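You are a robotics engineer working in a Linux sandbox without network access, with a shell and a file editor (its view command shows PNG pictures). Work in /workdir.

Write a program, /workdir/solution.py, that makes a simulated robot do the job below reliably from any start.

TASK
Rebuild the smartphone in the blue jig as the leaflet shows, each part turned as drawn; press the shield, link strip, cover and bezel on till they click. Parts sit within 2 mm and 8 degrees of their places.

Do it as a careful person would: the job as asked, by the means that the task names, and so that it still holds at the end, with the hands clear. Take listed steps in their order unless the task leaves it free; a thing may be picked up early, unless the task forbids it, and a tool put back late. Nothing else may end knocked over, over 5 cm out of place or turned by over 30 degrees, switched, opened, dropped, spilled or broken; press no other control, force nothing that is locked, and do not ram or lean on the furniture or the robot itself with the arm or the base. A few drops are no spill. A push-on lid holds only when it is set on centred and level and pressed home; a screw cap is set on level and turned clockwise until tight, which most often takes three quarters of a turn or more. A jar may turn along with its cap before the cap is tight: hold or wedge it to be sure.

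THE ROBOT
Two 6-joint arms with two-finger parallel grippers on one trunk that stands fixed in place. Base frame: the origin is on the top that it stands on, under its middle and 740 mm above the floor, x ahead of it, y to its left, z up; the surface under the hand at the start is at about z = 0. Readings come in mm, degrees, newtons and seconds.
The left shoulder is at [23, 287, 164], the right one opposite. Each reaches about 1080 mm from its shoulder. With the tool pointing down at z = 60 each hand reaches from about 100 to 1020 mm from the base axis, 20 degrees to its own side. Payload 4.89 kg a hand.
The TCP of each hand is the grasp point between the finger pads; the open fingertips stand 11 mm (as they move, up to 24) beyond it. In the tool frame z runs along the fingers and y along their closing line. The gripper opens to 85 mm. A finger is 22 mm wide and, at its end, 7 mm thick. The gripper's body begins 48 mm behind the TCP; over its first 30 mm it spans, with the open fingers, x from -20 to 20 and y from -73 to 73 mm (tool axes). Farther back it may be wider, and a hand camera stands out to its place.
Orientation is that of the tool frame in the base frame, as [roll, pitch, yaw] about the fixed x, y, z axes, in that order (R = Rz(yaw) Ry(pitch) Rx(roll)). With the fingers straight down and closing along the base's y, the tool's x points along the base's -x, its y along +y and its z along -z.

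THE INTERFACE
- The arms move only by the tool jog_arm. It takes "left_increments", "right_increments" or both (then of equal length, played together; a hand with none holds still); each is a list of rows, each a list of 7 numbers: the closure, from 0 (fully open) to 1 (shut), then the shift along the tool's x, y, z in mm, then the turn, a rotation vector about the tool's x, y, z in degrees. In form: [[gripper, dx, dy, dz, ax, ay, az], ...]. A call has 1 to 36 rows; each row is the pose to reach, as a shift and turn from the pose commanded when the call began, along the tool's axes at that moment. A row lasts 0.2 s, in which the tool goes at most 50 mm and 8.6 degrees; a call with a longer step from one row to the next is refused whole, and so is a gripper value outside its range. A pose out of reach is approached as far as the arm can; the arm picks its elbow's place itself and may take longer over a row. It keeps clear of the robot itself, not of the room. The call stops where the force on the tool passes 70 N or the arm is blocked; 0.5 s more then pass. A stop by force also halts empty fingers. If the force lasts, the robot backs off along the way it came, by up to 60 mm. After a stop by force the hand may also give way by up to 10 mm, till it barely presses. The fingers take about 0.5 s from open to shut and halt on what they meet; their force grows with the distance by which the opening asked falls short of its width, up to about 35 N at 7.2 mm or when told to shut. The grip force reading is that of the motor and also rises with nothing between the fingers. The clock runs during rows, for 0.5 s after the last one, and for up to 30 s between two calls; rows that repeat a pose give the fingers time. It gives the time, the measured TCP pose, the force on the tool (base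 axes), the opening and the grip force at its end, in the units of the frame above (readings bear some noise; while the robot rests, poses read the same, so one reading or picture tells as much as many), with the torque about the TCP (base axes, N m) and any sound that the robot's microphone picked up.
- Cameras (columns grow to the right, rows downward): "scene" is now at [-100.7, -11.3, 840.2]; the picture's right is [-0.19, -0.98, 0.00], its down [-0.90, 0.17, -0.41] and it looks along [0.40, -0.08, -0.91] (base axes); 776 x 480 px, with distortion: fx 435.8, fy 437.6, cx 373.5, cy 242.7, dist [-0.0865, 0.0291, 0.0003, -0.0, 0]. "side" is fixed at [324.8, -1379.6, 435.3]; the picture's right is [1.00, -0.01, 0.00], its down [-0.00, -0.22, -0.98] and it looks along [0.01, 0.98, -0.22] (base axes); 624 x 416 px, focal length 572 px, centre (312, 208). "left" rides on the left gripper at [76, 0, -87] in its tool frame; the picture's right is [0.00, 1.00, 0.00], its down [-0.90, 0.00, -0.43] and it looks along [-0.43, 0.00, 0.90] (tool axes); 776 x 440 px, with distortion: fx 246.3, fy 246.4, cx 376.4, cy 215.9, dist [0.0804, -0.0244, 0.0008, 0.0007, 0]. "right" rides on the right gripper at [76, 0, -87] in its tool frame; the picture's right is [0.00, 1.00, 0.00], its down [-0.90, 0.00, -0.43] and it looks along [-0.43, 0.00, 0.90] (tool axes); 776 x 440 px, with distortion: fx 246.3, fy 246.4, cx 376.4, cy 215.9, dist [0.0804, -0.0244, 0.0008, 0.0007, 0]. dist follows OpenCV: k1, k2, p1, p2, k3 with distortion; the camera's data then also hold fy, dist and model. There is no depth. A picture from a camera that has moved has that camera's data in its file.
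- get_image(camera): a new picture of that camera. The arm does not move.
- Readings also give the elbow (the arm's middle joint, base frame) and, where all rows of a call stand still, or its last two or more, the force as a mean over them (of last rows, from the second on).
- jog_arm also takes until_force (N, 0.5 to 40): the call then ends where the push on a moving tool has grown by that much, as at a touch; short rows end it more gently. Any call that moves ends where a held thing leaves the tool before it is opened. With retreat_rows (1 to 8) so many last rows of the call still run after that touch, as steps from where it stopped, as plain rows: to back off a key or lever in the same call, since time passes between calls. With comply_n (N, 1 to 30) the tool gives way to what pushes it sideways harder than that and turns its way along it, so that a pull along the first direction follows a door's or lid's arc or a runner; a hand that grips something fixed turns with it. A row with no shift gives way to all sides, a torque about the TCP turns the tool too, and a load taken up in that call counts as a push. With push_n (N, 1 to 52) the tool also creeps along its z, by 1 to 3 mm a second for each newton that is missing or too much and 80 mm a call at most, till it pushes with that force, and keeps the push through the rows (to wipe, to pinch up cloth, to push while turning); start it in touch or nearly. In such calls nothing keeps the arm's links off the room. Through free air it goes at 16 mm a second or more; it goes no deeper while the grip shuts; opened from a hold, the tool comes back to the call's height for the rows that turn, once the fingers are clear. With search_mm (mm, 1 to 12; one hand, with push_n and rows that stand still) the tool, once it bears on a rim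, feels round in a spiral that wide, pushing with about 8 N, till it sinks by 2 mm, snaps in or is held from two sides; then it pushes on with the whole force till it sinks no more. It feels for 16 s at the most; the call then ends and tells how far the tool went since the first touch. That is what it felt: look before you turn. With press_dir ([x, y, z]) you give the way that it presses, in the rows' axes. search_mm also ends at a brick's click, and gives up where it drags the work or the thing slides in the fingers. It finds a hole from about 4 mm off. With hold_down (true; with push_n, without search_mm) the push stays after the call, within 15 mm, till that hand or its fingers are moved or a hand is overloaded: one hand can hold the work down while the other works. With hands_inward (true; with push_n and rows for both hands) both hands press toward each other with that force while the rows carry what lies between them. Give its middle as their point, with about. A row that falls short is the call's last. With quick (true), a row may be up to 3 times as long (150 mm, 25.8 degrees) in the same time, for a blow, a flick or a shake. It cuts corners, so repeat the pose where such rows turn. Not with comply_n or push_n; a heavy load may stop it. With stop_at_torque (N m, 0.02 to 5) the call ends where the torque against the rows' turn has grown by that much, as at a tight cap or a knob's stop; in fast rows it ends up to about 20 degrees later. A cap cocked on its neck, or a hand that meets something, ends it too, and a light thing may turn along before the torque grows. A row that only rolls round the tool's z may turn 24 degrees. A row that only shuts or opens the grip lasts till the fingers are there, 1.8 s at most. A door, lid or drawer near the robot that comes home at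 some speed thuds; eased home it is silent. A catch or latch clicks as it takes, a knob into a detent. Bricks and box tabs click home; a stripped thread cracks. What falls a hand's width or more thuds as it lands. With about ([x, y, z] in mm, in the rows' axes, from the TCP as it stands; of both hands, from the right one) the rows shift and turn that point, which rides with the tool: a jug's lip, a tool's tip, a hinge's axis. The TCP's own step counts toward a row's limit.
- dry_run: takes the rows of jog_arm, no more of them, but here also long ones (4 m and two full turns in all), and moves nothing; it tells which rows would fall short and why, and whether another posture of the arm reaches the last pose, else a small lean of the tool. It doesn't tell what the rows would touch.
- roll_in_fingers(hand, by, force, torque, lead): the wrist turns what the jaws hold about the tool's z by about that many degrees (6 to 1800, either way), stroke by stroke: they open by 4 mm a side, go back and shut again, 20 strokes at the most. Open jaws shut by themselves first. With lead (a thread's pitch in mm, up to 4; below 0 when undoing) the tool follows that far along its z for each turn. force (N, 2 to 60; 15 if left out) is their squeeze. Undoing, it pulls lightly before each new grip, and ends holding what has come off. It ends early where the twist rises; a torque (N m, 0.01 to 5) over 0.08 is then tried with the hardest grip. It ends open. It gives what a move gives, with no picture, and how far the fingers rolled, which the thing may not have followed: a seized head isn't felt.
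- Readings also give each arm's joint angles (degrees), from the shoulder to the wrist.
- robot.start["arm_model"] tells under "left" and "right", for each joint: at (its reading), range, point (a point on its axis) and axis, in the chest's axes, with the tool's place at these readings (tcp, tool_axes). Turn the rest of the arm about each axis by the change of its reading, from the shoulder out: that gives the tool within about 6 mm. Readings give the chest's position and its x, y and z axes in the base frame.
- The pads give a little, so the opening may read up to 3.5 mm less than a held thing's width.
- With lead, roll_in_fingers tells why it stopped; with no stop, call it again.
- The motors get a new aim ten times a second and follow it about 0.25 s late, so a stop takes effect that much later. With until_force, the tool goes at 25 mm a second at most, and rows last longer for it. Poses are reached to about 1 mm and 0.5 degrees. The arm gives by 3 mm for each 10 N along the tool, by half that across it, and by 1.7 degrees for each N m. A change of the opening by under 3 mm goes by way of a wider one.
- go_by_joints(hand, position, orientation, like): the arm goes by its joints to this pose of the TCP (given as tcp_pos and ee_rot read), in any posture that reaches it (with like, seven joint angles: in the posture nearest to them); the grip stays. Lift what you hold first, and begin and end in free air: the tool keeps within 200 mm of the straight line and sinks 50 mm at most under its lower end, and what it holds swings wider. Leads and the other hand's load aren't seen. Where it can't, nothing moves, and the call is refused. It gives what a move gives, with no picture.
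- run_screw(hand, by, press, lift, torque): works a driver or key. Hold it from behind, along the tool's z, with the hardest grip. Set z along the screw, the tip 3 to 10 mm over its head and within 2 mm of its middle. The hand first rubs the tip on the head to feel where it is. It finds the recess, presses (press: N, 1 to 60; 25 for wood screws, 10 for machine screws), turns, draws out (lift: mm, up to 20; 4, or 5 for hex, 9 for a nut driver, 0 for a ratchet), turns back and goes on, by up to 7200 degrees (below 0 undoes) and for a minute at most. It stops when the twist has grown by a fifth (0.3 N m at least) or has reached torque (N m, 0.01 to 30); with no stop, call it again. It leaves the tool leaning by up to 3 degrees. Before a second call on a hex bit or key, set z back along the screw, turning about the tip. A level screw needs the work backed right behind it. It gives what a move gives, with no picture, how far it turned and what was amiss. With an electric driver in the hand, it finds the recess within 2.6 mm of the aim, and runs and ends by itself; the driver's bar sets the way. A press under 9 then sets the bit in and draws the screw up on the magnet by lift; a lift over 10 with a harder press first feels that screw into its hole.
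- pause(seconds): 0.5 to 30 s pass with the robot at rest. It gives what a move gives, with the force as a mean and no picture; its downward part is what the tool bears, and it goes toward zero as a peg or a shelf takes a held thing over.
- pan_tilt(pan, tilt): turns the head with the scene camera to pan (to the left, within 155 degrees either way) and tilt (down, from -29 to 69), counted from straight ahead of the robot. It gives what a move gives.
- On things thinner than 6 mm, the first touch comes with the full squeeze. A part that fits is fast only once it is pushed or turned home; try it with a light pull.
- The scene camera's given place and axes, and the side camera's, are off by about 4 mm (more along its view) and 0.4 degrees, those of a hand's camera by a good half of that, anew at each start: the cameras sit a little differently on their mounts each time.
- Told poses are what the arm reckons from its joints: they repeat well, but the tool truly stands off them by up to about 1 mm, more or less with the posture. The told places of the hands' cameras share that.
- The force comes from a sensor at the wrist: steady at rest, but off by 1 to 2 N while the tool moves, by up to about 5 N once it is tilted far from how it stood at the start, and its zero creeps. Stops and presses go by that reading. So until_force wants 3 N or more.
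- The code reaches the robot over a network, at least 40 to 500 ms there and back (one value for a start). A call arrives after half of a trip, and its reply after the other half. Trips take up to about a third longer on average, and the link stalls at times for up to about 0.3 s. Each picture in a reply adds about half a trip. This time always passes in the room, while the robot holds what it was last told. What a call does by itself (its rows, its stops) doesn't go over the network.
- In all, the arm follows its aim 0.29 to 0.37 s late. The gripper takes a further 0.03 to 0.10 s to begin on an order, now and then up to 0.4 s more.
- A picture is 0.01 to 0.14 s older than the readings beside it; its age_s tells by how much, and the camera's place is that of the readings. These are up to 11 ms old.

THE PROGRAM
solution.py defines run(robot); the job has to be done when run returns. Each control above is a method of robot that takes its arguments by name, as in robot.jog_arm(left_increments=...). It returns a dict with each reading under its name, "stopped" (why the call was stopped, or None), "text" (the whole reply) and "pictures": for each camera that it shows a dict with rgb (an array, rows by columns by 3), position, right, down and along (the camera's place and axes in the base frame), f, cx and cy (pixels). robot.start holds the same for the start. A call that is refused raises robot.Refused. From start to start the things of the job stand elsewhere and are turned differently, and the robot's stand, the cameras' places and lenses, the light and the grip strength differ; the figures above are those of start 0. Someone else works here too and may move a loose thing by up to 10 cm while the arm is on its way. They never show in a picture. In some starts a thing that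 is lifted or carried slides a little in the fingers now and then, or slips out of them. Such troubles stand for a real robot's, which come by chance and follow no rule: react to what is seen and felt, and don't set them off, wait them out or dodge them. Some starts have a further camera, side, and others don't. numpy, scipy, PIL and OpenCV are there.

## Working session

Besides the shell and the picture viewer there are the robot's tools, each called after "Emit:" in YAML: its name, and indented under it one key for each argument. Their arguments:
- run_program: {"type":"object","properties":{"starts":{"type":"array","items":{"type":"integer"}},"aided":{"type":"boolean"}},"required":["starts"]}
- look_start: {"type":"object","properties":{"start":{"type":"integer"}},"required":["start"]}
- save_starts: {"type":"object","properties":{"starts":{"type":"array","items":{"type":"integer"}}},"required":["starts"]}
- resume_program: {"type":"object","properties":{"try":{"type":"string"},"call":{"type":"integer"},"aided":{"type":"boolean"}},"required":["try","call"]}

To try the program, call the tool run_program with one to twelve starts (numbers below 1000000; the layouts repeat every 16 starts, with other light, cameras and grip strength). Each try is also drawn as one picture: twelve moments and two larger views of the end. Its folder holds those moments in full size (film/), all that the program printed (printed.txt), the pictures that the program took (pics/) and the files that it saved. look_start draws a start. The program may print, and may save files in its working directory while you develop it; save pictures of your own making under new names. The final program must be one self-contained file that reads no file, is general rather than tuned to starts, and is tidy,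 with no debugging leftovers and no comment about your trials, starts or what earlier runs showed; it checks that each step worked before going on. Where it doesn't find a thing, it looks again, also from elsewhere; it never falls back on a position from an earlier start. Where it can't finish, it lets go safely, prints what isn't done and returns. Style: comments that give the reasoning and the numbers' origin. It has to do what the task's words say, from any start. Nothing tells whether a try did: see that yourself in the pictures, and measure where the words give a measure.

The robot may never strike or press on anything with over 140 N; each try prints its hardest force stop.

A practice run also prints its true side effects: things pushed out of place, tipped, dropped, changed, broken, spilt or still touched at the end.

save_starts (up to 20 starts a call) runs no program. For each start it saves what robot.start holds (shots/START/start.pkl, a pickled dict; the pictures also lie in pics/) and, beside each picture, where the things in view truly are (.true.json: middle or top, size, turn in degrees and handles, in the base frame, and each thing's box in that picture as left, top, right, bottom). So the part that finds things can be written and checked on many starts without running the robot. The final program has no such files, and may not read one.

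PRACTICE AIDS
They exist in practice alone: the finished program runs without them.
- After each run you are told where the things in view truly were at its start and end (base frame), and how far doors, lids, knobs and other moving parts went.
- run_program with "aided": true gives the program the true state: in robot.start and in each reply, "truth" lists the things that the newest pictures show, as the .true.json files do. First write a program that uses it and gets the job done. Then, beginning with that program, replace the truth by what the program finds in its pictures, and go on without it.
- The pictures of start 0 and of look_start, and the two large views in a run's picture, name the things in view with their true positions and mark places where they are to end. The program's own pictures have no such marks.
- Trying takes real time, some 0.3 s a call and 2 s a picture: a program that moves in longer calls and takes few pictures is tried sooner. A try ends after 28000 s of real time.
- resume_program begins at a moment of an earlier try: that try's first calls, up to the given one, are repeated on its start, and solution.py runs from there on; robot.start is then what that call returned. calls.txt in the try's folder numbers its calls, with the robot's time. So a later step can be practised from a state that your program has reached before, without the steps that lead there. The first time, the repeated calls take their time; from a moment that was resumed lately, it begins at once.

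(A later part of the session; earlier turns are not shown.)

Emit:
run_program:
  starts: [0,16,32,48]

```text
start 0: the program ran to its end; ended at 368 s after 250 calls; force stops 0; side effects: none; picture: runs/013_start0/film.png
truly, at the start (base frame, mm): large camera middle [285.0, 204.0, 16.0], turned -56.0 degrees; small camera middle [219.0, 167.0, 16.0], turned -60.0 degrees; selfie camera middle [255.0, 123.0, 15.0], turned -56.0 degrees; flash module middle [283.0, 74.0, 15.0], turned -65.0 degrees; earpiece middle [340.0, 107.0, 15.0], turned -59.0 degrees; loudspeaker middle [231.0, -352.0, 15.0], turned -82.0 degrees; headphone socket middle [252.0, -278.0, 15.0], turned -88.0 degrees; flat battery middle [372.0, -245.0, 15.0], turned -81.0 degrees; charging board middle [185.0, -291.0, 15.0], turned -84.0 degrees; logic board middle [313.0, 155.0, 15.0], turned -56.0 degrees; sim tray middle [161.0, 58.0, 14.0], turned -60.0 degrees; steel shield middle [229.0, 43.0, 14.0], turned -60.0 degrees; link strip middle [278.0, -226.0, 14.0], turned -85.0 degrees; back cover middle [345.0, -342.0, 15.0], turned -85.0 degrees; camera bezel middle [148.0, 126.0, 15.0], turned -60.0 degrees; smartphone leaflet middle [589.0, -69.0, 133.0], turned -100.0 degrees
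truly, at the end (base frame, mm): large camera middle [382.0, -60.0, 26.0], turned -90.0 degrees; small camera middle [366.0, -60.0, 26.0], turned -91.0 degrees; selfie camera middle [385.0, -76.0, 25.0], turned -90.0 degrees; flash module middle [371.0, -75.0, 25.0], turned -90.0 degrees; earpiece middle [385.0, -94.0, 25.0], turned -90.0 degrees; vibration motor middle [284.0, -58.0, 25.0], turned -86.0 degrees; loudspeaker middle [284.0, -81.0, 25.0], turned -90.0 degrees; headphone socket middle [271.0, -59.0, 26.0], turned -91.0 degrees; flat battery middle [315.0, -74.0, 25.0], turned -90.0 degrees; charging board middle [186.0, -291.0, 15.0], turned -85.0 degrees; logic board middle [358.0, -90.0, 25.0], turned -90.0 degrees; sim tray middle [161.0, 58.0, 14.0], turned -60.0 degrees; steel shield middle [229.0, 43.0, 14.0], turned -60.0 degrees; link strip middle [278.0, -226.0, 14.0], turned -85.0 degrees; back cover middle [345.0, -342.0, 15.0], turned -85.0 degrees; camera bezel middle [148.0, 126.0, 15.0], turned -60.0 degrees
ff [ 0.84 -0.08 -0.28]
 in hand d [0.07] 13.2
 trim [0.12 0.09 0.16] force [0.  0.1 0.2] at [ 0.09 -0.12  3.78  0.4   0.8  -0.13]
 sound None
 seated [-0.95  0.09 -0.03  1.92  6.48  2.94]
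large camera at [284.88 204.22  13.07  -0.     0.   -55.88]
 grip 14.9 7.2 [ 0.2 -0.1  0.3] off [ 0.64  0.75 -0.1 ]
 in hand d [-0.32] 14.9
 trim [-0.03  0.1   0.23] force [ 0.1  0.3 -0.3] at [ 0.1   0.03  3.8   0.3   0.8  -0.13]
 sound None
 seated [ 0.02 -0.18  1.23  2.05 -0.55 -0.57]
earpiece at [340.52 106.83  13.03  -0.    -0.   -59.64]
 grip 10.6 8.0 [ 0.4 -0.3  0.2] off [ 0.34 -0.8  -0.72]
 in hand d [-1.02] 10.6
 trim [-0.01 -0.01 -0.23] force [ 0.  -0.3  0.1] at [-0.01  0.01  5.1   1.8  -0.9  -0.02]
 sound None
 seated [-0.11  0.3   0.13  6.21 -1.13 -0.51]
selfie camera at [255.31 122.78  13.25  -0.    -0.   -55.89]
 grip 11.2 16.7 [-0.1 -0.1  0.3] off [ 0.23 -0.76 -0.14]
 in hand d [-2.68] 11.2
 trim [ 0.03  0.21 -0.03] force [ 0.  -0.1  0. ] at [ 0.21 -0.03  5.93 -0.    2.6   0.07]
 sound None
 seated [ 0.08  0.47  1.05 -1.69  2.4  -0.35]
flash at [282.91  74.19  13.01  -0.     0.   -64.93]
 grip 10.9 7.1 [ 0.  -0.3  0.2] off [ 0.07 -0.43  0.  ]
 in hand d [-0.96] 10.9
 trim [-0.06  0.17 -0.42] force [0.  0.2 0.6] at [ 0.17  0.06  5.11 -1.7   1.6  -0.21]
 sound None
 seated [-0.17 -0.38  0.81 -5.08 -2.03 -0.2 ]
vibration motor at [ 305.64 -272.84   13.24   -0.      0.    -87.6 ]
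 grip 10.9 18.1 [-0.1 -0.2  0.5] off [-0.89  0.34  0.38]
 in hand d [-0.44] 10.9
 trim [0.11 0.09 0.08] force [0.1 0.1 0.7] at [ 0.09 -0.11  3.57 -0.    0.   -0.13]
 sound None
 seated [ 0.   -1.35 -0.01 -5.04 -0.75 -3.78]
headphone socket at [ 251.5  -278.12   13.7     0.     -0.    -87.86]
 grip 10.9 9.3 [ 0.  -0.4  0.2] off [ 0.02 -0.17  0.62]
 in hand d [-0.63] 10.9
 trim [-0.07  0.02  0.06] force [-0.2 -0.1  0.3] at [ 0.02  0.07  3.27 -0.91 -1.9  -0.32]
 sound None
 seated [ 0.23  0.06  1.85  6.09  0.35 -0.07]
loudspeaker at [ 231.34 -352.3    13.13   -0.     -0.    -81.63]
 grip 11.6 7.2 [-0.5 -0.1  0.6] off [-0.08  0.92  0.6 ]
 in hand d [-0.69] 11.6
 trim [ 0.03  0.16 -0.54] force [-0.1 -0.7  0.2] at [ 0.16 -0.03  3.84 -0.   -0.1  -0.13]
 sound None
 seated [-0.22 -0.36  1.03  6.12 -1.12 -0.12]
battery at [ 371.26 -244.65   13.07    0.     -0.01  -80.84]
 grip 42.9 7.8 [-0.5 -0.3  0.5] off [-0.12  0.1   0.41]
 in hand d [-0.22] 42.9
 trim [ 0.14 -0.21  0.62] force [-0.7 -0.4  0.1] at [-0.21 -0.14  2.53 -0.6   0.9  -0.14]
 sound None
 seated [ 0.04 -1.18  3.05 -4.75  1.45  0.38]

start 16: the program ran to its end; ended at 339 s after 238 calls; force stops 0; side effects: none; picture: runs/013_start16/film.png
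truly, at the start (base frame, mm): large camera middle [285.0, 204.0, 16.0], turned -56.0 degrees; small camera middle [219.0, 167.0, 16.0], turned -60.0 degrees; selfie camera middle [255.0, 123.0, 15.0], turned -56.0 degrees; flash module middle [283.0, 74.0, 15.0], turned -65.0 degrees; earpiece middle [340.0, 107.0, 15.0], turned -59.0 degrees; loudspeaker middle [231.0, -352.0, 15.0], turned -82.0 degrees; headphone socket middle [252.0, -278.0, 15.0], turned -88.0 degrees; flat battery middle [372.0, -245.0, 15.0], turned -81.0 degrees; charging board middle [185.0, -291.0, 15.0], turned -84.0 degrees; logic board middle [313.0, 155.0, 15.0], turned -56.0 degrees; sim tray middle [161.0, 58.0, 14.0], turned -60.0 degrees; steel shield middle [229.0, 43.0, 14.0], turned -60.0 degrees; link strip middle [278.0, -226.0, 14.0], turned -85.0 degrees; back cover middle [345.0, -342.0, 15.0], turned -85.0 degrees; camera bezel middle [148.0, 126.0, 15.0], turned -60.0 degrees; smartphone leaflet middle [589.0, -69.0, 133.0], turned -100.0 degrees
truly, at the end (base frame, mm): large camera middle [382.0, -61.0, 26.0], turned -89.0 degrees; small camera middle [366.0, -60.0, 26.0], turned -90.0 degrees; selfie camera middle [384.0, -76.0, 25.0], turned -90.0 degrees; flash module middle [371.0, -76.0, 25.0], turned -89.0 degrees; earpiece middle [384.0, -95.0, 25.0], turned -90.0 degrees; vibration motor middle [284.0, -58.0, 25.0], turned -88.0 degrees; loudspeaker middle [231.0, -353.0, 15.0], turned -82.0 degrees; headphone socket middle [270.0, -59.0, 25.0], turned -90.0 degrees; flat battery middle [316.0, -75.0, 26.0], turned -90.0 degrees; charging board middle [270.0, -87.0, 25.0], turned -90.0 degrees; logic board middle [358.0, -90.0, 25.0], turned -90.0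 degrees; sim tray middle [161.0, 58.0, 14.0], turned -60.0 degrees; steel shield middle [229.0, 43.0, 14.0], turned -60.0 degrees; link strip middle [278.0, -226.0, 14.0], turned -85.0 degrees; back cover middle [345.0, -342.0, 15.0], turned -85.0 degrees; camera bezel middle [148.0, 126.0, 15.0], turned -60.0 degrees
.7  0.2] off [-0.32 -0.2  -0.64]
 in hand d [-0.58] 12.9
 trim [-0.11  0.09  0.05] force [ 0.4 -0.2  0.9] at [ 0.09  0.11  4.71 -1.3  -1.4   0.07]
 sound None
 seated [-0.16  0.53 -1.01  6.43 -4.9  -2.5 ]
large camera at [285.23 203.62  13.4    0.     0.   -56.05]
 grip 15.2 10.6 [0.1 0.1 0.9] off [-0.7  -0.46 -1.33]
 in hand d [-0.12] 15.2
 trim [ 0.04  0.06 -0.06] force [-0.2  0.   0.2] at [ 0.06 -0.04  5.18 -2.3  -0.6  -0.04]
 sound None
 seated [-0.34 -0.12  0.08 -1.04 -0.02  1.12]
earpiece at [340.5  106.47  13.35   0.    -0.   -59.45]
 grip 10.0 8.4 [ 0.7 -0.3  0.6] off [-0.12  0.78 -0.04]
 in hand d [-0.73] 10.0
 trim [ 0.2   0.05 -0.05] force [ 0.3 -0.4  0.8] at [ 0.05 -0.2   4.02 -0.5  -2.2   0.24]
 sound None
 seated [-0.67  0.25  0.62  2.28 -4.12  1.48]
selfie camera at [255.53 122.37  13.09   0.    -0.   -55.4 ]
 grip 10.7 20.1 [-0.5 -0.3  0.7] off [-0.72  0.55 -0.48]
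 in hand d [-0.49] 10.7
 trim [-0.06  0.14 -0.03] force [0.1 0.2 0.7] at [0.14 0.06 4.67 0.1  0.1  0.15]
 sound None
 seated [-0.3   0.19  0.49 -0.82 -1.82  0.73]
flash at [282.95  73.53  13.32  -0.     0.   -64.73]
 grip 10.7 10.4 [ 0.6 -0.3  1.1] off [-0.36  0.22 -0.61]
 in hand d [-0.76] 10.7
 trim [0.08 0.22 0.06] force [-0.1  0.   0.1] at [ 0.22 -0.08  5.1   0.7   0.3   0.05]
 sound None
 seated [-0.14 -0.51  0.56 -4.43 -0.19  0.76]
vibration motor at [ 306.17 -273.12   13.27   -0.      0.    -87.  ]
 grip 10.7 19.1 [ 0.2 -0.2  0.4] off [0.32 0.24 0.75]
 in hand d [-0.51] 10.7
 trim [-0.08  0.03 -0.03] force [-0.2  0.   1. ] at [ 0.03  0.08  3.35 -0.9  -0.9  -0.04]
 sound None
 seated [-0.25 -0.73 -0.51 -6.73 -6.21 -1.67]
headphone socket at [ 251.99 -278.42   13.11    0.     -0.    -87.52]
 grip 11.1 10.1 [ 0.  -0.2  0.9] off [ 0.48 -0.22  0.71]
 in hand d [-0.77] 11.1
 trim [ 0.05 -0.09  0.27] force [0.1 0.1 0.4] at [-0.09 -0.05  3.08  0.   -1.1   0.25]
 sound None
 seated [ 0.32 -0.24 -0.01  1.12 -2.83 -0.33]
loudspeaker at [ 230.97 -352.49   13.76   -0.     -0.    -81.51]
 grip 8.9 0.1 [-0.2  0.1  3.8] off [-0.22 -0.17  2.68]
 in hand d [-1.33] 9.2
 trim [-0.08  0.09 -0.53] force [0.7 0.1 0.5] at [ 0.09  0.08  2.22 -0.1   0.9   0.05]
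 sound None
 seated [ 0.28 -1.17 -1.77 -3.4  -5.64 -0.13]
battery at [ 371.71 -245.02   13.14   -0.      0.    -80.82]
 grip 42.9 9.4 [0.  0.4 0.4] off [ 0.46 -0.3   1.04]
 in hand d [-0.28] 42.9
 trim [ 0.07  0.05 -0.08] force [ 0.5 -0.1  0.2] at [ 0.05 -0.07  2.64  0.3  -0.1   0.25]
 sound None
 seated [ 0.07 -0.64  4.46 -3.26 -1.45  0.12]

start 32: the program ran to its end; ended at 380 s after 258 calls; force stops 0; side effects: sp frame tipped; sp frame was pushed out of place; picture: runs/013_start32/film.png
truly, at the start (base frame, mm): large camera middle [285.0, 204.0, 16.0], turned -56.0 degrees; small camera middle [219.0, 167.0, 16.0], turned -60.0 degrees; selfie camera middle [255.0, 123.0, 15.0], turned -56.0 degrees; flash module middle [283.0, 74.0, 15.0], turned -65.0 degrees; earpiece middle [340.0, 107.0, 15.0], turned -59.0 degrees; vibration motor middle [306.0, -273.0, 15.0], turned -86.0 degrees; loudspeaker middle [231.0, -352.0, 15.0], turned -82.0 degrees; headphone socket middle [252.0, -278.0, 15.0], turned -88.0 degrees; flat battery middle [372.0, -245.0, 15.0], turned -81.0 degrees; charging board middle [185.0, -291.0, 15.0], turned -84.0 degrees; logic board middle [313.0, 155.0, 15.0], turned -56.0 degrees; sim tray middle [161.0, 58.0, 14.0], turned -60.0 degrees; steel shield middle [229.0, 43.0, 14.0], turned -60.0 degrees; link strip middle [278.0, -226.0, 14.0], turned -85.0 degrees; back cover middle [345.0, -342.0, 15.0], turned -85.0 degrees; camera bezel middle [148.0, 126.0, 15.0], turned -60.0 degrees
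truly, at the end (base frame, mm): large camera middle [383.0, -61.0, 23.0], turned -88.0 degrees; small camera middle [366.0, -59.0, 23.0], turned -91.0 degrees; selfie camera middle [385.0, -75.0, 22.0], turned -91.0 degrees; flash module middle [371.0, -75.0, 22.0], turned -91.0 degrees; earpiece middle [384.0, -93.0, 22.0], turned -87.0 degrees; vibration motor middle [284.0, -58.0, 22.0], turned -91.0 degrees; loudspeaker middle [284.0, -80.0, 22.0], turned -92.0 degrees; headphone socket middle [271.0, -58.0, 22.0], turned -90.0 degrees; flat battery middle [315.0, -74.0, 22.0], turned -91.0 degrees; charging board middle [269.0, -84.0, 27.0], turned -81.0 degrees; logic board middle [358.0, -88.0, 22.0], turned -91.0 degrees; sim tray middle [161.0, 58.0, 14.0], turned -60.0 degrees; steel shield middle [229.0, 43.0, 14.0], turned -60.0 degrees; link strip middle [278.0, -226.0, 14.0], turned -85.0 degrees; back cover middle [345.0, -342.0, 15.0], turned -85.0 degrees; camera bezel middle [148.0, 126.0, 15.0], turned -60.0 degrees
1] off [ 0.16  0.49 -0.13]
 in hand d [-0.59] 13.3
 trim [0.01 0.12 0.34] force [ 0.2 -0.3  0.3] at [ 0.12 -0.01  3.92  0.3   1.5  -0.21]
 sound None
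 seated [-0.83 -0.23 -2.73  1.36 -0.68 -0.87]
large camera at [285.13 203.64  13.25   0.    -0.   -55.91]
 grip 15.1 6.8 [ 0.   0.4 -0.1] off [ 0.3   0.74 -0.18]
 in hand d [0.73] 15.1
 trim [0.09 0.11 0.62] force [ 0.  -0.4 -0.5] at [ 0.11 -0.09  2.72  0.1   1.4  -0.32]
 sound None
 seated [ 0.7  -0.12 -0.78 -8.62 -0.68  1.43]
earpiece at [339.94 105.97  12.82  -0.    -0.   -59.55]
 grip 9.9 7.7 [0.1 0.2 0.1] off [ 0.27  0.04 -0.21]
 in hand d [-0.83] 9.9
 trim [0.12 0.11 0.39] force [ 0.   0.  -0.1] at [ 0.11 -0.12  3.83  0.7   0.4  -0.12]
 sound None
 seated [-0.95 -0.49  1.28  3.63 -0.25  2.13]
selfie camera at [254.84 122.17  13.7    0.    -0.   -55.6 ]
 grip 10.7 19.3 [ 0.1  0.  -0.1] off [-0.09 -0.53 -0.07]
 in hand d [-0.34] 10.7
 trim [ 0.18 -0.02  0.18] force [ 0.2 -0.5 -0.6] at [-0.02 -0.18  3.94  1.3  -0.2  -0.02]
 sound None
 seated [ 0.17  0.91 -2.39  2.05 -4.04 -0.71]
flash at [282.51  73.36  13.24   0.    -0.   -64.84]
 grip 11.3 7.2 [-0.2 -0.4  0. ] off [-0.51 -0.41 -0.42]
 in hand d [0.29] 11.3
 trim [0.03 0.13 0.23] force [ 0.3 -0.1 -0.1] at [ 0.13 -0.03  3.97  0.7   0.9  -0.22]
 sound None
 seated [-0.73  0.28 -2.27  0.87  3.35 -1.3 ]
vibration motor at [ 305.62 -273.5    12.74   -0.      0.    -85.29]
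 grip 11.3 17.7 [ 0.2 -0.2  0. ] off [-1.03 -0.59 -0.31]
 in hand d [-1.18] 11.3
 trim [-0.02 -0.43  0.2 ] force [ 0.1 -0.2 -0.2] at [-0.43  0.02  4.67  2.1  -0.7  -0.03]
 sound None
 seated [-0.43 -0.84 -2.48 -6.16  0.91 -0.1 ]
headphone socket at [ 251.19 -278.69   13.75    0.     -0.    -87.64]
 grip 10.7 8.7 [ 0.3  0.3 -0.1] off [-0.53 -0.11 -0.12]
 in hand d [-0.59] 10.7
 trim [ 0.    0.09 -0.03] force [ 0.2 -0.5 -0.4] at [ 0.09 -0.    4.08  0.1   0.5  -0.22]
 sound None
 seated [ 0.07  0.28 -3.37  1.93 -0.08  0.03]
loudspeaker at [ 230.11 -352.68   13.59   -0.     -0.    -81.76]
 grip 11.6 7.1 [ 0.2  0.  -0.4] off [-0.01  0.92 -0.26]
 in hand d [-0.78] 11.6
 trim [-0.16  0.08  0.06] force [-0.1 -0.2 -0.1] at [ 0.08  0.16  4.17 -1.4   0.7  -0.11]
 sound None
 seated [-0.25 -0.18 -2.35  5.21 -1.53 -2.23]
battery at [ 371.07 -245.29   13.18   -0.      0.    -80.9 ]
 grip 42.9 7.2 [ 0.6 -0.5 -0.2] off [-0.22  0.24 -0.4 ]
 in hand d [0.04] 42.9
 trim [-0.08  0.04  0.62] force [ 0.2 -0.3  0. ] at [ 0.04  0.08  3.16 -1.2  -0.9  -0.21]
 sound None
 seated [-0.32  0.03 -3.34  0.81  0.55 -0.4 ]

start 48: the program ran to its end; ended at 456 s after 298 calls; force stops 0; side effects: none; picture: runs/013_start48/film.png
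truly, at the start (base frame, mm): large camera middle [285.0, 204.0, 16.0], turned -56.0 degrees; small camera middle [219.0, 166.0, 16.0], turned -60.0 degrees; selfie camera middle [255.0, 123.0, 15.0], turned -56.0 degrees; flash module middle [283.0, 74.0, 15.0], turned -65.0 degrees; earpiece middle [341.0, 106.0, 15.0], turned -59.0 degrees; loudspeaker middle [231.0, -353.0, 15.0], turned -82.0 degrees; headphone socket middle [252.0, -278.0, 15.0], turned -88.0 degrees; flat battery middle [372.0, -245.0, 15.0], turned -81.0 degrees; charging board middle [185.0, -291.0, 15.0], turned -84.0 degrees; logic board middle [313.0, 155.0, 15.0], turned -56.0 degrees; sim tray middle [161.0, 58.0, 14.0], turned -60.0 degrees; steel shield middle [229.0, 43.0, 14.0], turned -60.0 degrees; link strip middle [277.0, -226.0, 14.0], turned -85.0 degrees; back cover middle [345.0, -342.0, 15.0], turned -85.0 degrees; camera bezel middle [148.0, 126.0, 15.0], turned -60.0 degrees; smartphone leaflet middle [589.0, -69.0, 133.0], turned -100.0 degrees
truly, at the end (base frame, mm): large camera middle [382.0, -61.0, 26.0], turned -89.0 degrees; small camera middle [365.0, -61.0, 27.0], turned -90.0 degrees; selfie camera middle [385.0, -76.0, 25.0], turned -90.0 degrees; flash module middle [371.0, -76.0, 25.0], turned -90.0 degrees; earpiece middle [385.0, -95.0, 25.0], turned -90.0 degrees; vibration motor middle [284.0, -58.0, 25.0], turned -90.0 degrees; loudspeaker middle [284.0, -81.0, 25.0], turned -90.0 degrees; headphone socket middle [271.0, -59.0, 25.0], turned -90.0 degrees; flat battery middle [315.0, -74.0, 25.0], turned -90.0 degrees; charging board middle [185.0, -291.0, 15.0], turned -84.0 degrees; logic board middle [359.0, -90.0, 25.0], turned -90.0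 degrees; sim tray middle [161.0, 58.0, 14.0], turned -60.0 degrees; steel shield middle [229.0, 43.0, 14.0], turned -60.0 degrees; link strip middle [277.0, -226.0, 14.0], turned -85.0 degrees; back cover middle [345.0, -342.0, 15.0], turned -85.0 degrees; camera bezel middle [148.0, 126.0, 15.0], turned -60.0 degrees
 off [-0.11  0.54 -0.82]
 in hand d [-0.94] 13.3
 trim [0.21 0.45 0.52] force [-0.4  0.7  0. ] at [ 0.45 -0.21  4.69  1.6   1.5  -0.2 ]
 sound None
 seated [-0.87 -1.38  2.94 -0.9   5.81  1.24]
large camera at [285.34 203.93  13.15  -0.     0.   -55.98]
 grip 15.0 4.6 [ 0.1  0.  -0.1] off [-0.05 -0.17 -0.88]
 in hand d [0.32] 15.0
 trim [0.18 0.18 0.62] force [ 0.   0.1 -0.5] at [ 0.18 -0.18  3.72  1.1   0.9  -0.21]
 sound None
 seated [ 0.43  0.43 -0.4   0.88  1.28  0.92]
earpiece at [340.61 106.55  12.8   -0.    -0.   -59.4 ]
 grip 10.1 5.6 [0.5 0.7 0. ] off [ 0.75  0.16 -0.89]
 in hand d [-0.18] 10.1
 trim [ 0.12  0.23 -0.05] force [-0.1  0.2  0. ] at [ 0.23 -0.12  4.47  1.5   1.6  -0.14]
 sound None
 seated [ 0.32  0.7   0.32 10.04 -3.1  -0.46]
selfie camera at [255.31 122.86  14.12   0.     0.   -55.6 ]
 grip 11.2 11.6 [ 0.  -0.1 -0.6] off [ 0.28 -0.28 -0.71]
 in hand d [-0.36] 11.2
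 trim [ 0.42  0.43 -0.86] force [0.3 0.6 1.2] at [ 0.43 -0.42  5.63  2.7   3.2  -0.09]
 sound None
 seated [-1.05  0.1   2.    4.9   9.19 -0.07]
flash at [283.26  74.07  13.34   0.     0.   -64.65]
 grip 10.8 4.3 [-0.2  0.7  0.7] off [ 0.37  0.77 -0.71]
 in hand d [-0.48] 10.8
 trim [ 0.19  0.4  -1.03] force [-0.4  0.   0.2] at [ 0.4  -0.19  6.09  3.5   2.5  -0.09]
 sound None
 seated [ 0.17 -0.19  0.41 -3.4  -0.1  -0.46]
vibration motor at [ 306.1  -273.1    12.6    -0.      0.    -85.56]
 grip 10.8 6.3 [0.  0.1 0.1] off [-1.41 -0.27  0.32]
 in hand d [-0.26] 10.8
 trim [ 0.23  0.04 -0.09] force [-0.7  0.5 -0.7] at [ 0.04 -0.23  3.67  2.   -0.   -0.12]
 sound None
 seated [ 0.53 -0.63 -0.72 -4.42 -6.16 -3.4 ]
headphone socket at [ 252.11 -278.27   13.38    0.     -0.    -87.64]
 grip 10.8 4.9 [-0.5  1.  -0.1] off [-1.32  0.08  0.24]
 in hand d [-0.27] 10.8
 trim [-0.04  0.14  0.36] force [0.1 0.7 0.6] at [ 0.14  0.04  3.09  0.3   0.9  -0.11]
 sound None
 seated [  2.27   0.01   0.36   3.14 -14.09  -1.04]
loudspeaker at [ 231.4  -352.64   12.93   -0.     -0.    -81.58]
 grip 11.5 3.8 [ 0.5 -0.2 -0.3] off [-0.21  1.61  0.99]
 in hand d [0.48] 11.5
 trim [ 0.61  1.22 -0.05] force [ 0.2  0.9 -0.2] at [ 1.22 -0.61  2.1   1.6   0.4  -0.02]
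 sound None
 seated [ 0.6  -0.26  0.57  5.59 -1.6  -0.33]
battery at [ 371.76 -244.79   12.7     0.     -0.    -80.88]
 grip 42.7 5.0 [ 0.1 -0.1 -0.5] off [-1.02  0.1   0.28]
 in hand d [-0.44] 42.7
 trim [0.31 0.08 0.54] force [ 0.1  0.2 -1. ] at [ 0.08 -0.31  2.9   2.5  -0.7  -0.13]
 sound None
 seated [ 0.11 -0.68  0.77 -0.11  1.47 -0.27]
```

```bash
cd /workdir; ls runs; cat runs/013_start0/printed.txt | cut -c1-300
```

```text
002_start0
003_start0
004_start0
005_start0
006_start0
007_start0
008_start0
008_start1
009_start0
010_start0
011_start0
012_start0
013_start0
013_start16
013_start32
013_start48
feel floor True -0.2 [ 0.3 -0.2  0.8]
mount [77.41645083652806, 0.43408221883300613, -84.92655169331984, -19.767943905321413, -21.05668473720437, 88.09572109240015] frame [327.0302204761119, -79.63705172377907, 22.800000000000004, 0.0, 0.0, -89.96949889155545]
[[-0.22  0.02  0.03  0.18 -0.01 -0.14]
 [-0.27 -0.32  0.06 -0.04  0.03  0.19]
 [-0.08 -0.06 -0.12  0.21  0.03  0.25]]
feel rib True 1.9 [ 0.2 -0.3  1.3]
feel left wall True 2.9 [0.  0.  1.1]
feel right wall True 2.6 [0.6 0.  1.2]
feel top wall True 2.3 [ 0.1 -0.1  1.1]
feel cage True 3.4 [0.2 0.2 0.9]
feel block True 0.4 [ 0.4 -0.2  0.7]
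charging board at [ 185.16 -290.51   13.3    -0.     -0.    -84.17]
 grip 10.6 2.1 [0.5 0.3 2.7] off [-0.31  0.52  1.84]
 in hand d [-0.66] 9.9
 trim [-0.02  0.03  0.06] force [0.2 0.1 0.2] at [ 0.03  0.02  3.48 -0.1   0.1  -0.23]
 sound None
 seated [-0.13  0.16 -0.25 -1.38 -2.88 -0.43]
logic board at [313.11 155.58  13.54   0.    -0.01 -56.3 ]
 grip 36.0 9.8 [-0.1  0.1  0.6] off [ 0.62 -0.36 -0.33]
 in hand d [-0.11] 36.0
 trim [0.15 0.09 0.  ] force [ 0.1 -0.1 -0.1] at [ 0.09 -0.15  4.91  0.2  -0.2  -0.13]
 sound None
 seated [ 0.81  0.29  0.05 -3.31 -4.09  0.2 ]
small camera at [218.95 166.64  13.13   0.    -0.   -60.36]
 grip 13.2 8.3 [-0.2  0.   0.4] off [ 0.84 -0.08 -0.28]
 in hand d [0.07] 13.2
 trim [0.12 0.09 0.16] force [0.  0.1 0.2] at [ 0.09 -0.12  3.78  0.4   0.8  -0.13]
 sound None
 seated [-0.95  0.09 -0.03  1.92  6.48  2.94]
large camera at [284.88 204.22  13.07  -0.     0.   -55.88]
 grip 14.9 7.2 [ 0.2 -0.1  0.3] off [ 0.64  0.75 -0.1 ]
 in hand d [-0.32] 14.9
 trim [-0.03  0.1   0.23] force [ 0.1  0.3 -0.3] at [ 0.1   0.03  3.8   0.3   0.8  -0.13]
 sound None
 seated [ 0.02 -0.18  1.23  2.05 -0.55 -0.57]
earpiece at [340.52 106.83  13.03  -0.    -0.   -59.64]
 grip 10.6 8.0 [ 0.4 -0.3  0.2] off [ 0.34 -0.8  -0.72]
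 in hand d [-1.02] 10.6
 trim [-0.01 -0.01 -0.23] force [ 0.  -0.3  0.1] at [-0.01  0.01  5.1   1.8  -0.9  -0.02]
 sound None
 seated [-0.11  0.3   0.13  6.21 -1.13 -0.51]
selfie camera at [255.31 122.78  13.25  -0.    -0.   -55.89]
 grip 11.2 16.7 [-0.1 -0.1  0.3] off [ 0.23 -0.76 -0.14]
 in hand d [-2.68] 11.2
 trim [ 0.03  0.21 -0.03] force [ 0.  -0.1  0. ] at [ 0.21 -0.03  5.93 -0.    2.6   0.07]
 sound None
 seated [ 0.08  0.47  1.05 -1.69  2.4  -0.35]
flash at [282.91  74.19  13.01  -0.     0.   -64.93]
 grip 10.9 7.1 [ 0.  -0.3  0.2] off [ 0.07 -0.43  0.  ]
 in hand d [-0.96] 10.9
 trim [-0.06  0.17 -0.42] force [0.  0.2 0.6] at [ 0.17  0.06  5.11 -1.7   1.6  -0.21]
 sound None
 seated [-0.17 -0.38  0.81 -5.08 -2.03 -0.2 ]
vibration motor at [ 305.64 -272.84   13.24   -0.      0.    -87.6 ]
 grip 10.9 18.1 [-0.1 -0.2  0.5] off [-0.89  0.34  0.38]
 in hand d [-0.44] 10.9
 trim [0.11 0.09 0.08] force [0.1 0.1 0.7] at [ 0.09 -0.11  3.57 -0.    0.   -0.13]
 sound None
 seated [ 0.   -1.35 -0.01 -5.04 -0.75 -3.78]
headphone socket at [ 251.5  -278.12   13.7     0.     -0.    -87.86]
 grip 10.9 9.3 [ 0.  -0.4  0.2] off [ 0.02 -0.17  0.62]
 in hand d [-0.63] 10.9
 trim [-0.07  0.02  0.06] force [-0.2 -0.1  0.3] at [ 0.02  0.07  3.27 -0.91 -1.9  -0.32]
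 sound None
 seated [ 0.23  0.06  1.85  6.09  0.35 -0.07]
loudspeaker at [ 231.34 -352.3    13.13   -0.     -0.    -81.63]
 grip 11.6 7.2 [-0.5 -0.1  0.6] off [-0.08  0.92  0.6 ]
 in hand d [-0.69] 11.6
 trim [ 0.03  0.16 -0.54] force [-0.1 -0.7  0.2] at [ 0.16 -0.03  3.84 -0.   -0.1  -0.13]
 sound None
 seated [-0.22 -0.36  1.03  6.12 -1.12 -0.12]
battery at [ 371.26 -244.65   13.07    0.     -0.01  -80.84]
 grip 42.9 7.8 [-0.5 -0.3  0.5] off [-0.12  0.1   0.41]
 in hand d [-0.22] 42.9
 trim [ 0.14 -0.21  0.62] force [-0.7 -0.4  0.1] at [-0.21 -0.14  2.53 -0.6   0.9  -0.14]
 sound None
 seated [ 0.04 -1.18  3.05 -4.75  1.45  0.38]
```

```bash
cd /workdir; ls; wc -l src/*.py dev.py; cat src/a_geom.py src/b_view.py src/c_fit.py
```

```text
dev.py
fit.py
lib0.py
mk.sh
pics
runs
shots
solution.py
src
start0
t1.py
t10.py
t11.py
t12.py
t13.py
t14.py
t15.py
t16.py
t2.py
t3.py
t4.py
t5.py
t6.py
t7.py
t8.py
t9.py
tmp
truth.py
vis.py
   58 src/a_geom.py
   56 src/b_view.py
  107 src/c_fit.py
  120 src/d_arm.py
   86 src/e_parts.py
    8 src/z_dev.py
   16 src/z_dry.py
   81 src/z_lib.py
   45 dev.py
  577 total
import cv2
import numpy as np
from scipy.optimize import least_squares
from scipy.spatial.transform import Rotation
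from scipy.special import ndtr

inv = np.linalg.inv
norm = np.linalg.norm


def pose(p=(0, 0, 0), turn=(0, 0, 0)):
    """A 4x4 pose from a place and a rotation vector in degrees."""
    T = np.eye(4)
    T[:3, :3] = Rotation.from_rotvec(turn, degrees=True).as_matrix()
    T[:3, 3] = p
    return T


def flat(x=0, y=0, z=0, yaw=0):
    return pose((x, y, z), (0, 0, yaw))


def turn_of(T):
    return Rotation.from_matrix(T[:3, :3]).as_rotvec(degrees=True)


def yaw_of(T):
    return np.degrees(np.arctan2(T[1, 0], T[0, 0]))


def wrap(angle, period=360):
    return (angle + period / 2) % period - period / 2


def apply(T, points):
    return np.asarray(points, float) @ T[:3, :3].T + T[:3, 3]


def shifted(T, d):
    """T moved by d along the base axes."""
    return pose(d) @ T


def raised(T, dz):
    return shifted(T, (0, 0, dz))


def at_height(T, z):
    return raised(T, z - T[2, 3])


def down(x, y, z, heading):
    """The tool pointing down, its camera looking along `heading` (degrees from base x)."""
    return flat(x, y, z, heading) @ pose(turn=(0, 180, 0))


def heading_of(T):
    return wrap(yaw_of(T) + 180)


def told_pose(picture):
    T = pose(picture["position"])
    T[:3, :3] = Rotation.from_matrix(np.column_stack([picture[k] for k in ("right", "down", "along")])).as_matrix()
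    return T


class View:
    """One picture of a hand's camera, with the poses of that camera (T) and of the tool."""
    _ideal = {}

    def __init__(self, picture, tool, mount):
        self.rgb, self.f = picture["rgb"], picture["f"]
        self.K = np.array([[self.f, 0, picture["cx"]], [0, picture.get("fy", self.f), picture["cy"]], [0, 0, 1]])
        self.dist = np.array(picture.get("dist", np.zeros(5)), float)
        self.tool, self.T = tool, tool @ mount
        self.hidden = []

    @property
    def ideal(self):
        """For each pixel, where a lens without distortion would show it (px from the axis)."""
        key = self.K.tobytes() + self.dist.tobytes()
        if key not in View._ideal:
            h, w = self.rgb.shape[:2]
            uv = np.stack(np.meshgrid(np.arange(w), np.arange(h)), -1).reshape(-1, 1, 2).astype(float)
            rays = cv2.undistortPointsIter(uv, self.K, self.dist, None, None, (cv2.TERM_CRITERIA_COUNT, 20, 0))
            View._ideal[key] = (self.f * rays.reshape(h, w, 2)).astype(np.float32)
        return View._ideal[key]

    def unhidden(self, xy):
        """Which of the ideal pixels xy no finger covers (`hidden`: convex bodies, base frame)."""
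        free = np.ones(len(xy), bool)
        for body in self.hidden:
            c = apply(inv(self.T), body)
            free &= inside(self.f * c[:, :2] / c[:, 2:], xy) < -1.5
        return free

    def pixel(self, points):
        c = apply(inv(self.T), points)
        x, y = (c[..., i] / np.maximum(c[..., 2], 1e-3) for i in (0, 1))
        k1, k2, p1, p2, k3 = self.dist
        r2 = x * x + y * y
        gain = 1 + r2 * (k1 + r2 * (k2 + r2 * k3))
        u = x * gain + 2 * p1 * x * y + p2 * (r2 + 2 * x * x)
        v = y * gain + p1 * (r2 + 2 * y * y) + 2 * p2 * x * y
        uv = np.stack([self.K[0, 0] * u + self.K[0, 2], self.K[1, 1] * v + self.K[1, 2]], -1)
        uv[r2 > 3.2] = -1e4  # beyond the picture's corners the lens formula folds back
        return uv

    def plan(self, T, w, h, step):
        """The w x h mm round T's origin in its xy plane as seen from above, at `step` mm a pixel."""
        nx, ny = round(w / step), round(h / step)
        a, b = np.meshgrid((np.arange(nx) - (nx - 1) / 2) * step, ((ny - 1) / 2 - np.arange(ny)) * step)
        uv = self.pixel(apply(T, np.stack([a, b, 0 * a], -1))).astype(np.float32)
        return cv2.remap(self.rgb, uv[..., 0], uv[..., 1], cv2.INTER_LINEAR)


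# A model is a list of convex faces (corners, colour), each painted over the ones before it.

def block(u, v, w, h, z0, z1, colour, r=0.0):
    """A w x h block round (u, v) from height z0 to z1 with corner radius r; z0 = z1 is a print."""
    t = np.radians(np.arange(0, 91, 15 if 2 * r >= min(w, h) else 30) if r else [0])
    q = np.column_stack([w / 2 - r + r * np.cos(t), h / 2 - r + r * np.sin(t)])
    ring = np.vstack([q, (q * [-1, 1])[::-1], -q, (q * [1, -1])[::-1]]) + [u, v]
    top, foot = (np.column_stack([ring, np.full(len(ring), z)]) for z in (z1, z0))
    flanks = [(np.vstack([top, foot]), 0.6 * np.array(colour))] if z1 != z0 else []
    return flanks + [(top, np.array(colour, float))]


def disc(u, v, d, z0, z1, colour):
    return block(u, v, d, d, z0, z1, colour, d / 2)


def inside(corners, xy):
    """How far each of the points xy lies inside the corners' hull."""
    hull = cv2.convexHull(corners.astype(np.float32))[:, 0]
    edge = np.roll(hull, -1, 0) - hull
    length = norm(edge, axis=1)
    real = length > 1e-2
    normal = edge[real, ::-1] * np.float32([-1, 1]) / length[real, None]
    return (normal @ xy.T - (normal * hull[real]).sum(1)[:, None]).min(0)


def shares(faces, T, f, xy, blur):
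    """Each face's share of each pixel (row 0: the background); T is the model's pose in the camera."""
    W = np.empty((len(faces) + 1, len(xy)), np.float32)
    W[0] = 1
    for k in range(len(faces), 0, -1):
        c = apply(T, faces[k - 1][0])
        left = np.minimum(W[0], ndtr(inside(f * c[:, :2] / c[:, 2:], xy) / -blur))
        W[k], W[0] = W[0] - left, left
    return W


class Patch:
    """The piece of a picture round a model, with the colours that the model's faces have in it.

    Metal changes its colour with the angle and the light differs from day to day, so the colours
    are taken from the picture, and only the edges between them decide the pose."""

    def __init__(self, view, faces, T, blur):
        self.view, self.blur = view, blur
        uv = view.pixel(apply(view.T @ T, np.vstack([face[0] for face in faces])))
        uv = uv[uv[:, 0] > -1e3]
        size = view.rgb.shape[1::-1]
        lo = np.clip(uv.min(0, initial=1e4) - 6 - 3 * blur, 0, size).astype(int)
        hi = np.clip(uv.max(0, initial=0) + 7 + 3 * blur, 0, size).astype(int)
        self.seen = (hi - lo >= 12).all()
        if not self.seen:
            return
        window = np.s_[lo[1]:hi[1], lo[0]:hi[0]]
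        rgb = view.rgb[window].astype(np.float32)
        if blur > LENS_BLUR:
            rgb = cv2.GaussianBlur(rgb, (0, 0), np.sqrt(blur ** 2 - LENS_BLUR ** 2))
        self.shape, rgb, xy = rgb.shape, rgb.reshape(-1, 3), view.ideal[window].reshape(-1, 2)
        W = shares(faces, T, view.f, xy, blur)
        free = view.unhidden(xy)
        A = (W * free).astype(float)
        self.colours = np.linalg.solve(A @ A.T + 0.3 * np.eye(len(A)), A @ rgb + 0.3 * rgb.mean(0))
        self.areas = A.sum(1)
        rest = rgb - W.T @ self.colours
        edge = (W.max(0) < 0.995) & free
        self.seen = edge.sum() > 30
        # Shadows and sheen: each face's colour follows its own plain pixels nearby.
        self.local = np.repeat(self.colours[:, None].astype(np.float32), edge.sum(), 1)
        for k, plain in enumerate(A > 0.98):
            if plain.sum() > 20:
                sums = np.column_stack([rest * plain[:, None], plain]).astype(np.float32)
                sums = cv2.GaussianBlur(sums.reshape(*self.shape[:2], 4), (0, 0), 2.0).reshape(-1, 4)[edge]
                self.local[k] += sums[:, :3] / (sums[:, 3:] + 0.003)
        self.xy, self.rgb, self.edge = xy[edge], rgb[edge], edge
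        self.drawn = np.einsum("kn,knc->nc", W[:, edge], self.local)

    def draw(self, faces, T):
        return np.einsum("kn,knc->nc", shares(faces, T, self.view.f, self.xy, self.blur), self.local)


LENS_BLUR = 0.8  # px, the width of a sharp edge in the hands' pictures


def fit(views, model, spread, blurs=(2.0, 1.6, 1.2, 1.0, 0.8, 0.8, 0.8)):
    """Gauss-Newton fit of a drawn model to pictures, from blurred to sharp.

    model(x) gives the faces and their pose in each view's camera; x starts at zero and is
    expected within `spread` of it. Returns x and the last patches."""
    x, step = np.zeros(len(spread)), 0.05
    for blur in blurs:
        faces, poses = model(x)
        moved = [model(x + step * e) for e in np.eye(len(x))]
        H = np.diag((20 / np.array(spread, float)) ** 2)  # 20: a pixel's scatter in grey levels
        g = -H @ x
        patches = [Patch(view, faces, T, blur) for view, T in zip(views, poses)]
        for k, patch in enumerate(patches):
            if patch.seen:
                rest = patch.rgb - patch.drawn
                J = np.array([patch.draw(m[0], m[1][k]) - patch.drawn for m in moved], float) / step
                miss = norm(rest, axis=1)
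                weight = 1 / (1 + (miss / max(2.5 * np.median(miss), 8)) ** 2)
                H += np.einsum("inc,jnc,n->ij", J, J, weight)
                g += np.einsum("inc,nc,n->i", J, rest, weight)
        x = x + np.linalg.solve(H, g)
    return x, [patch for patch in patches if patch.seen]
```

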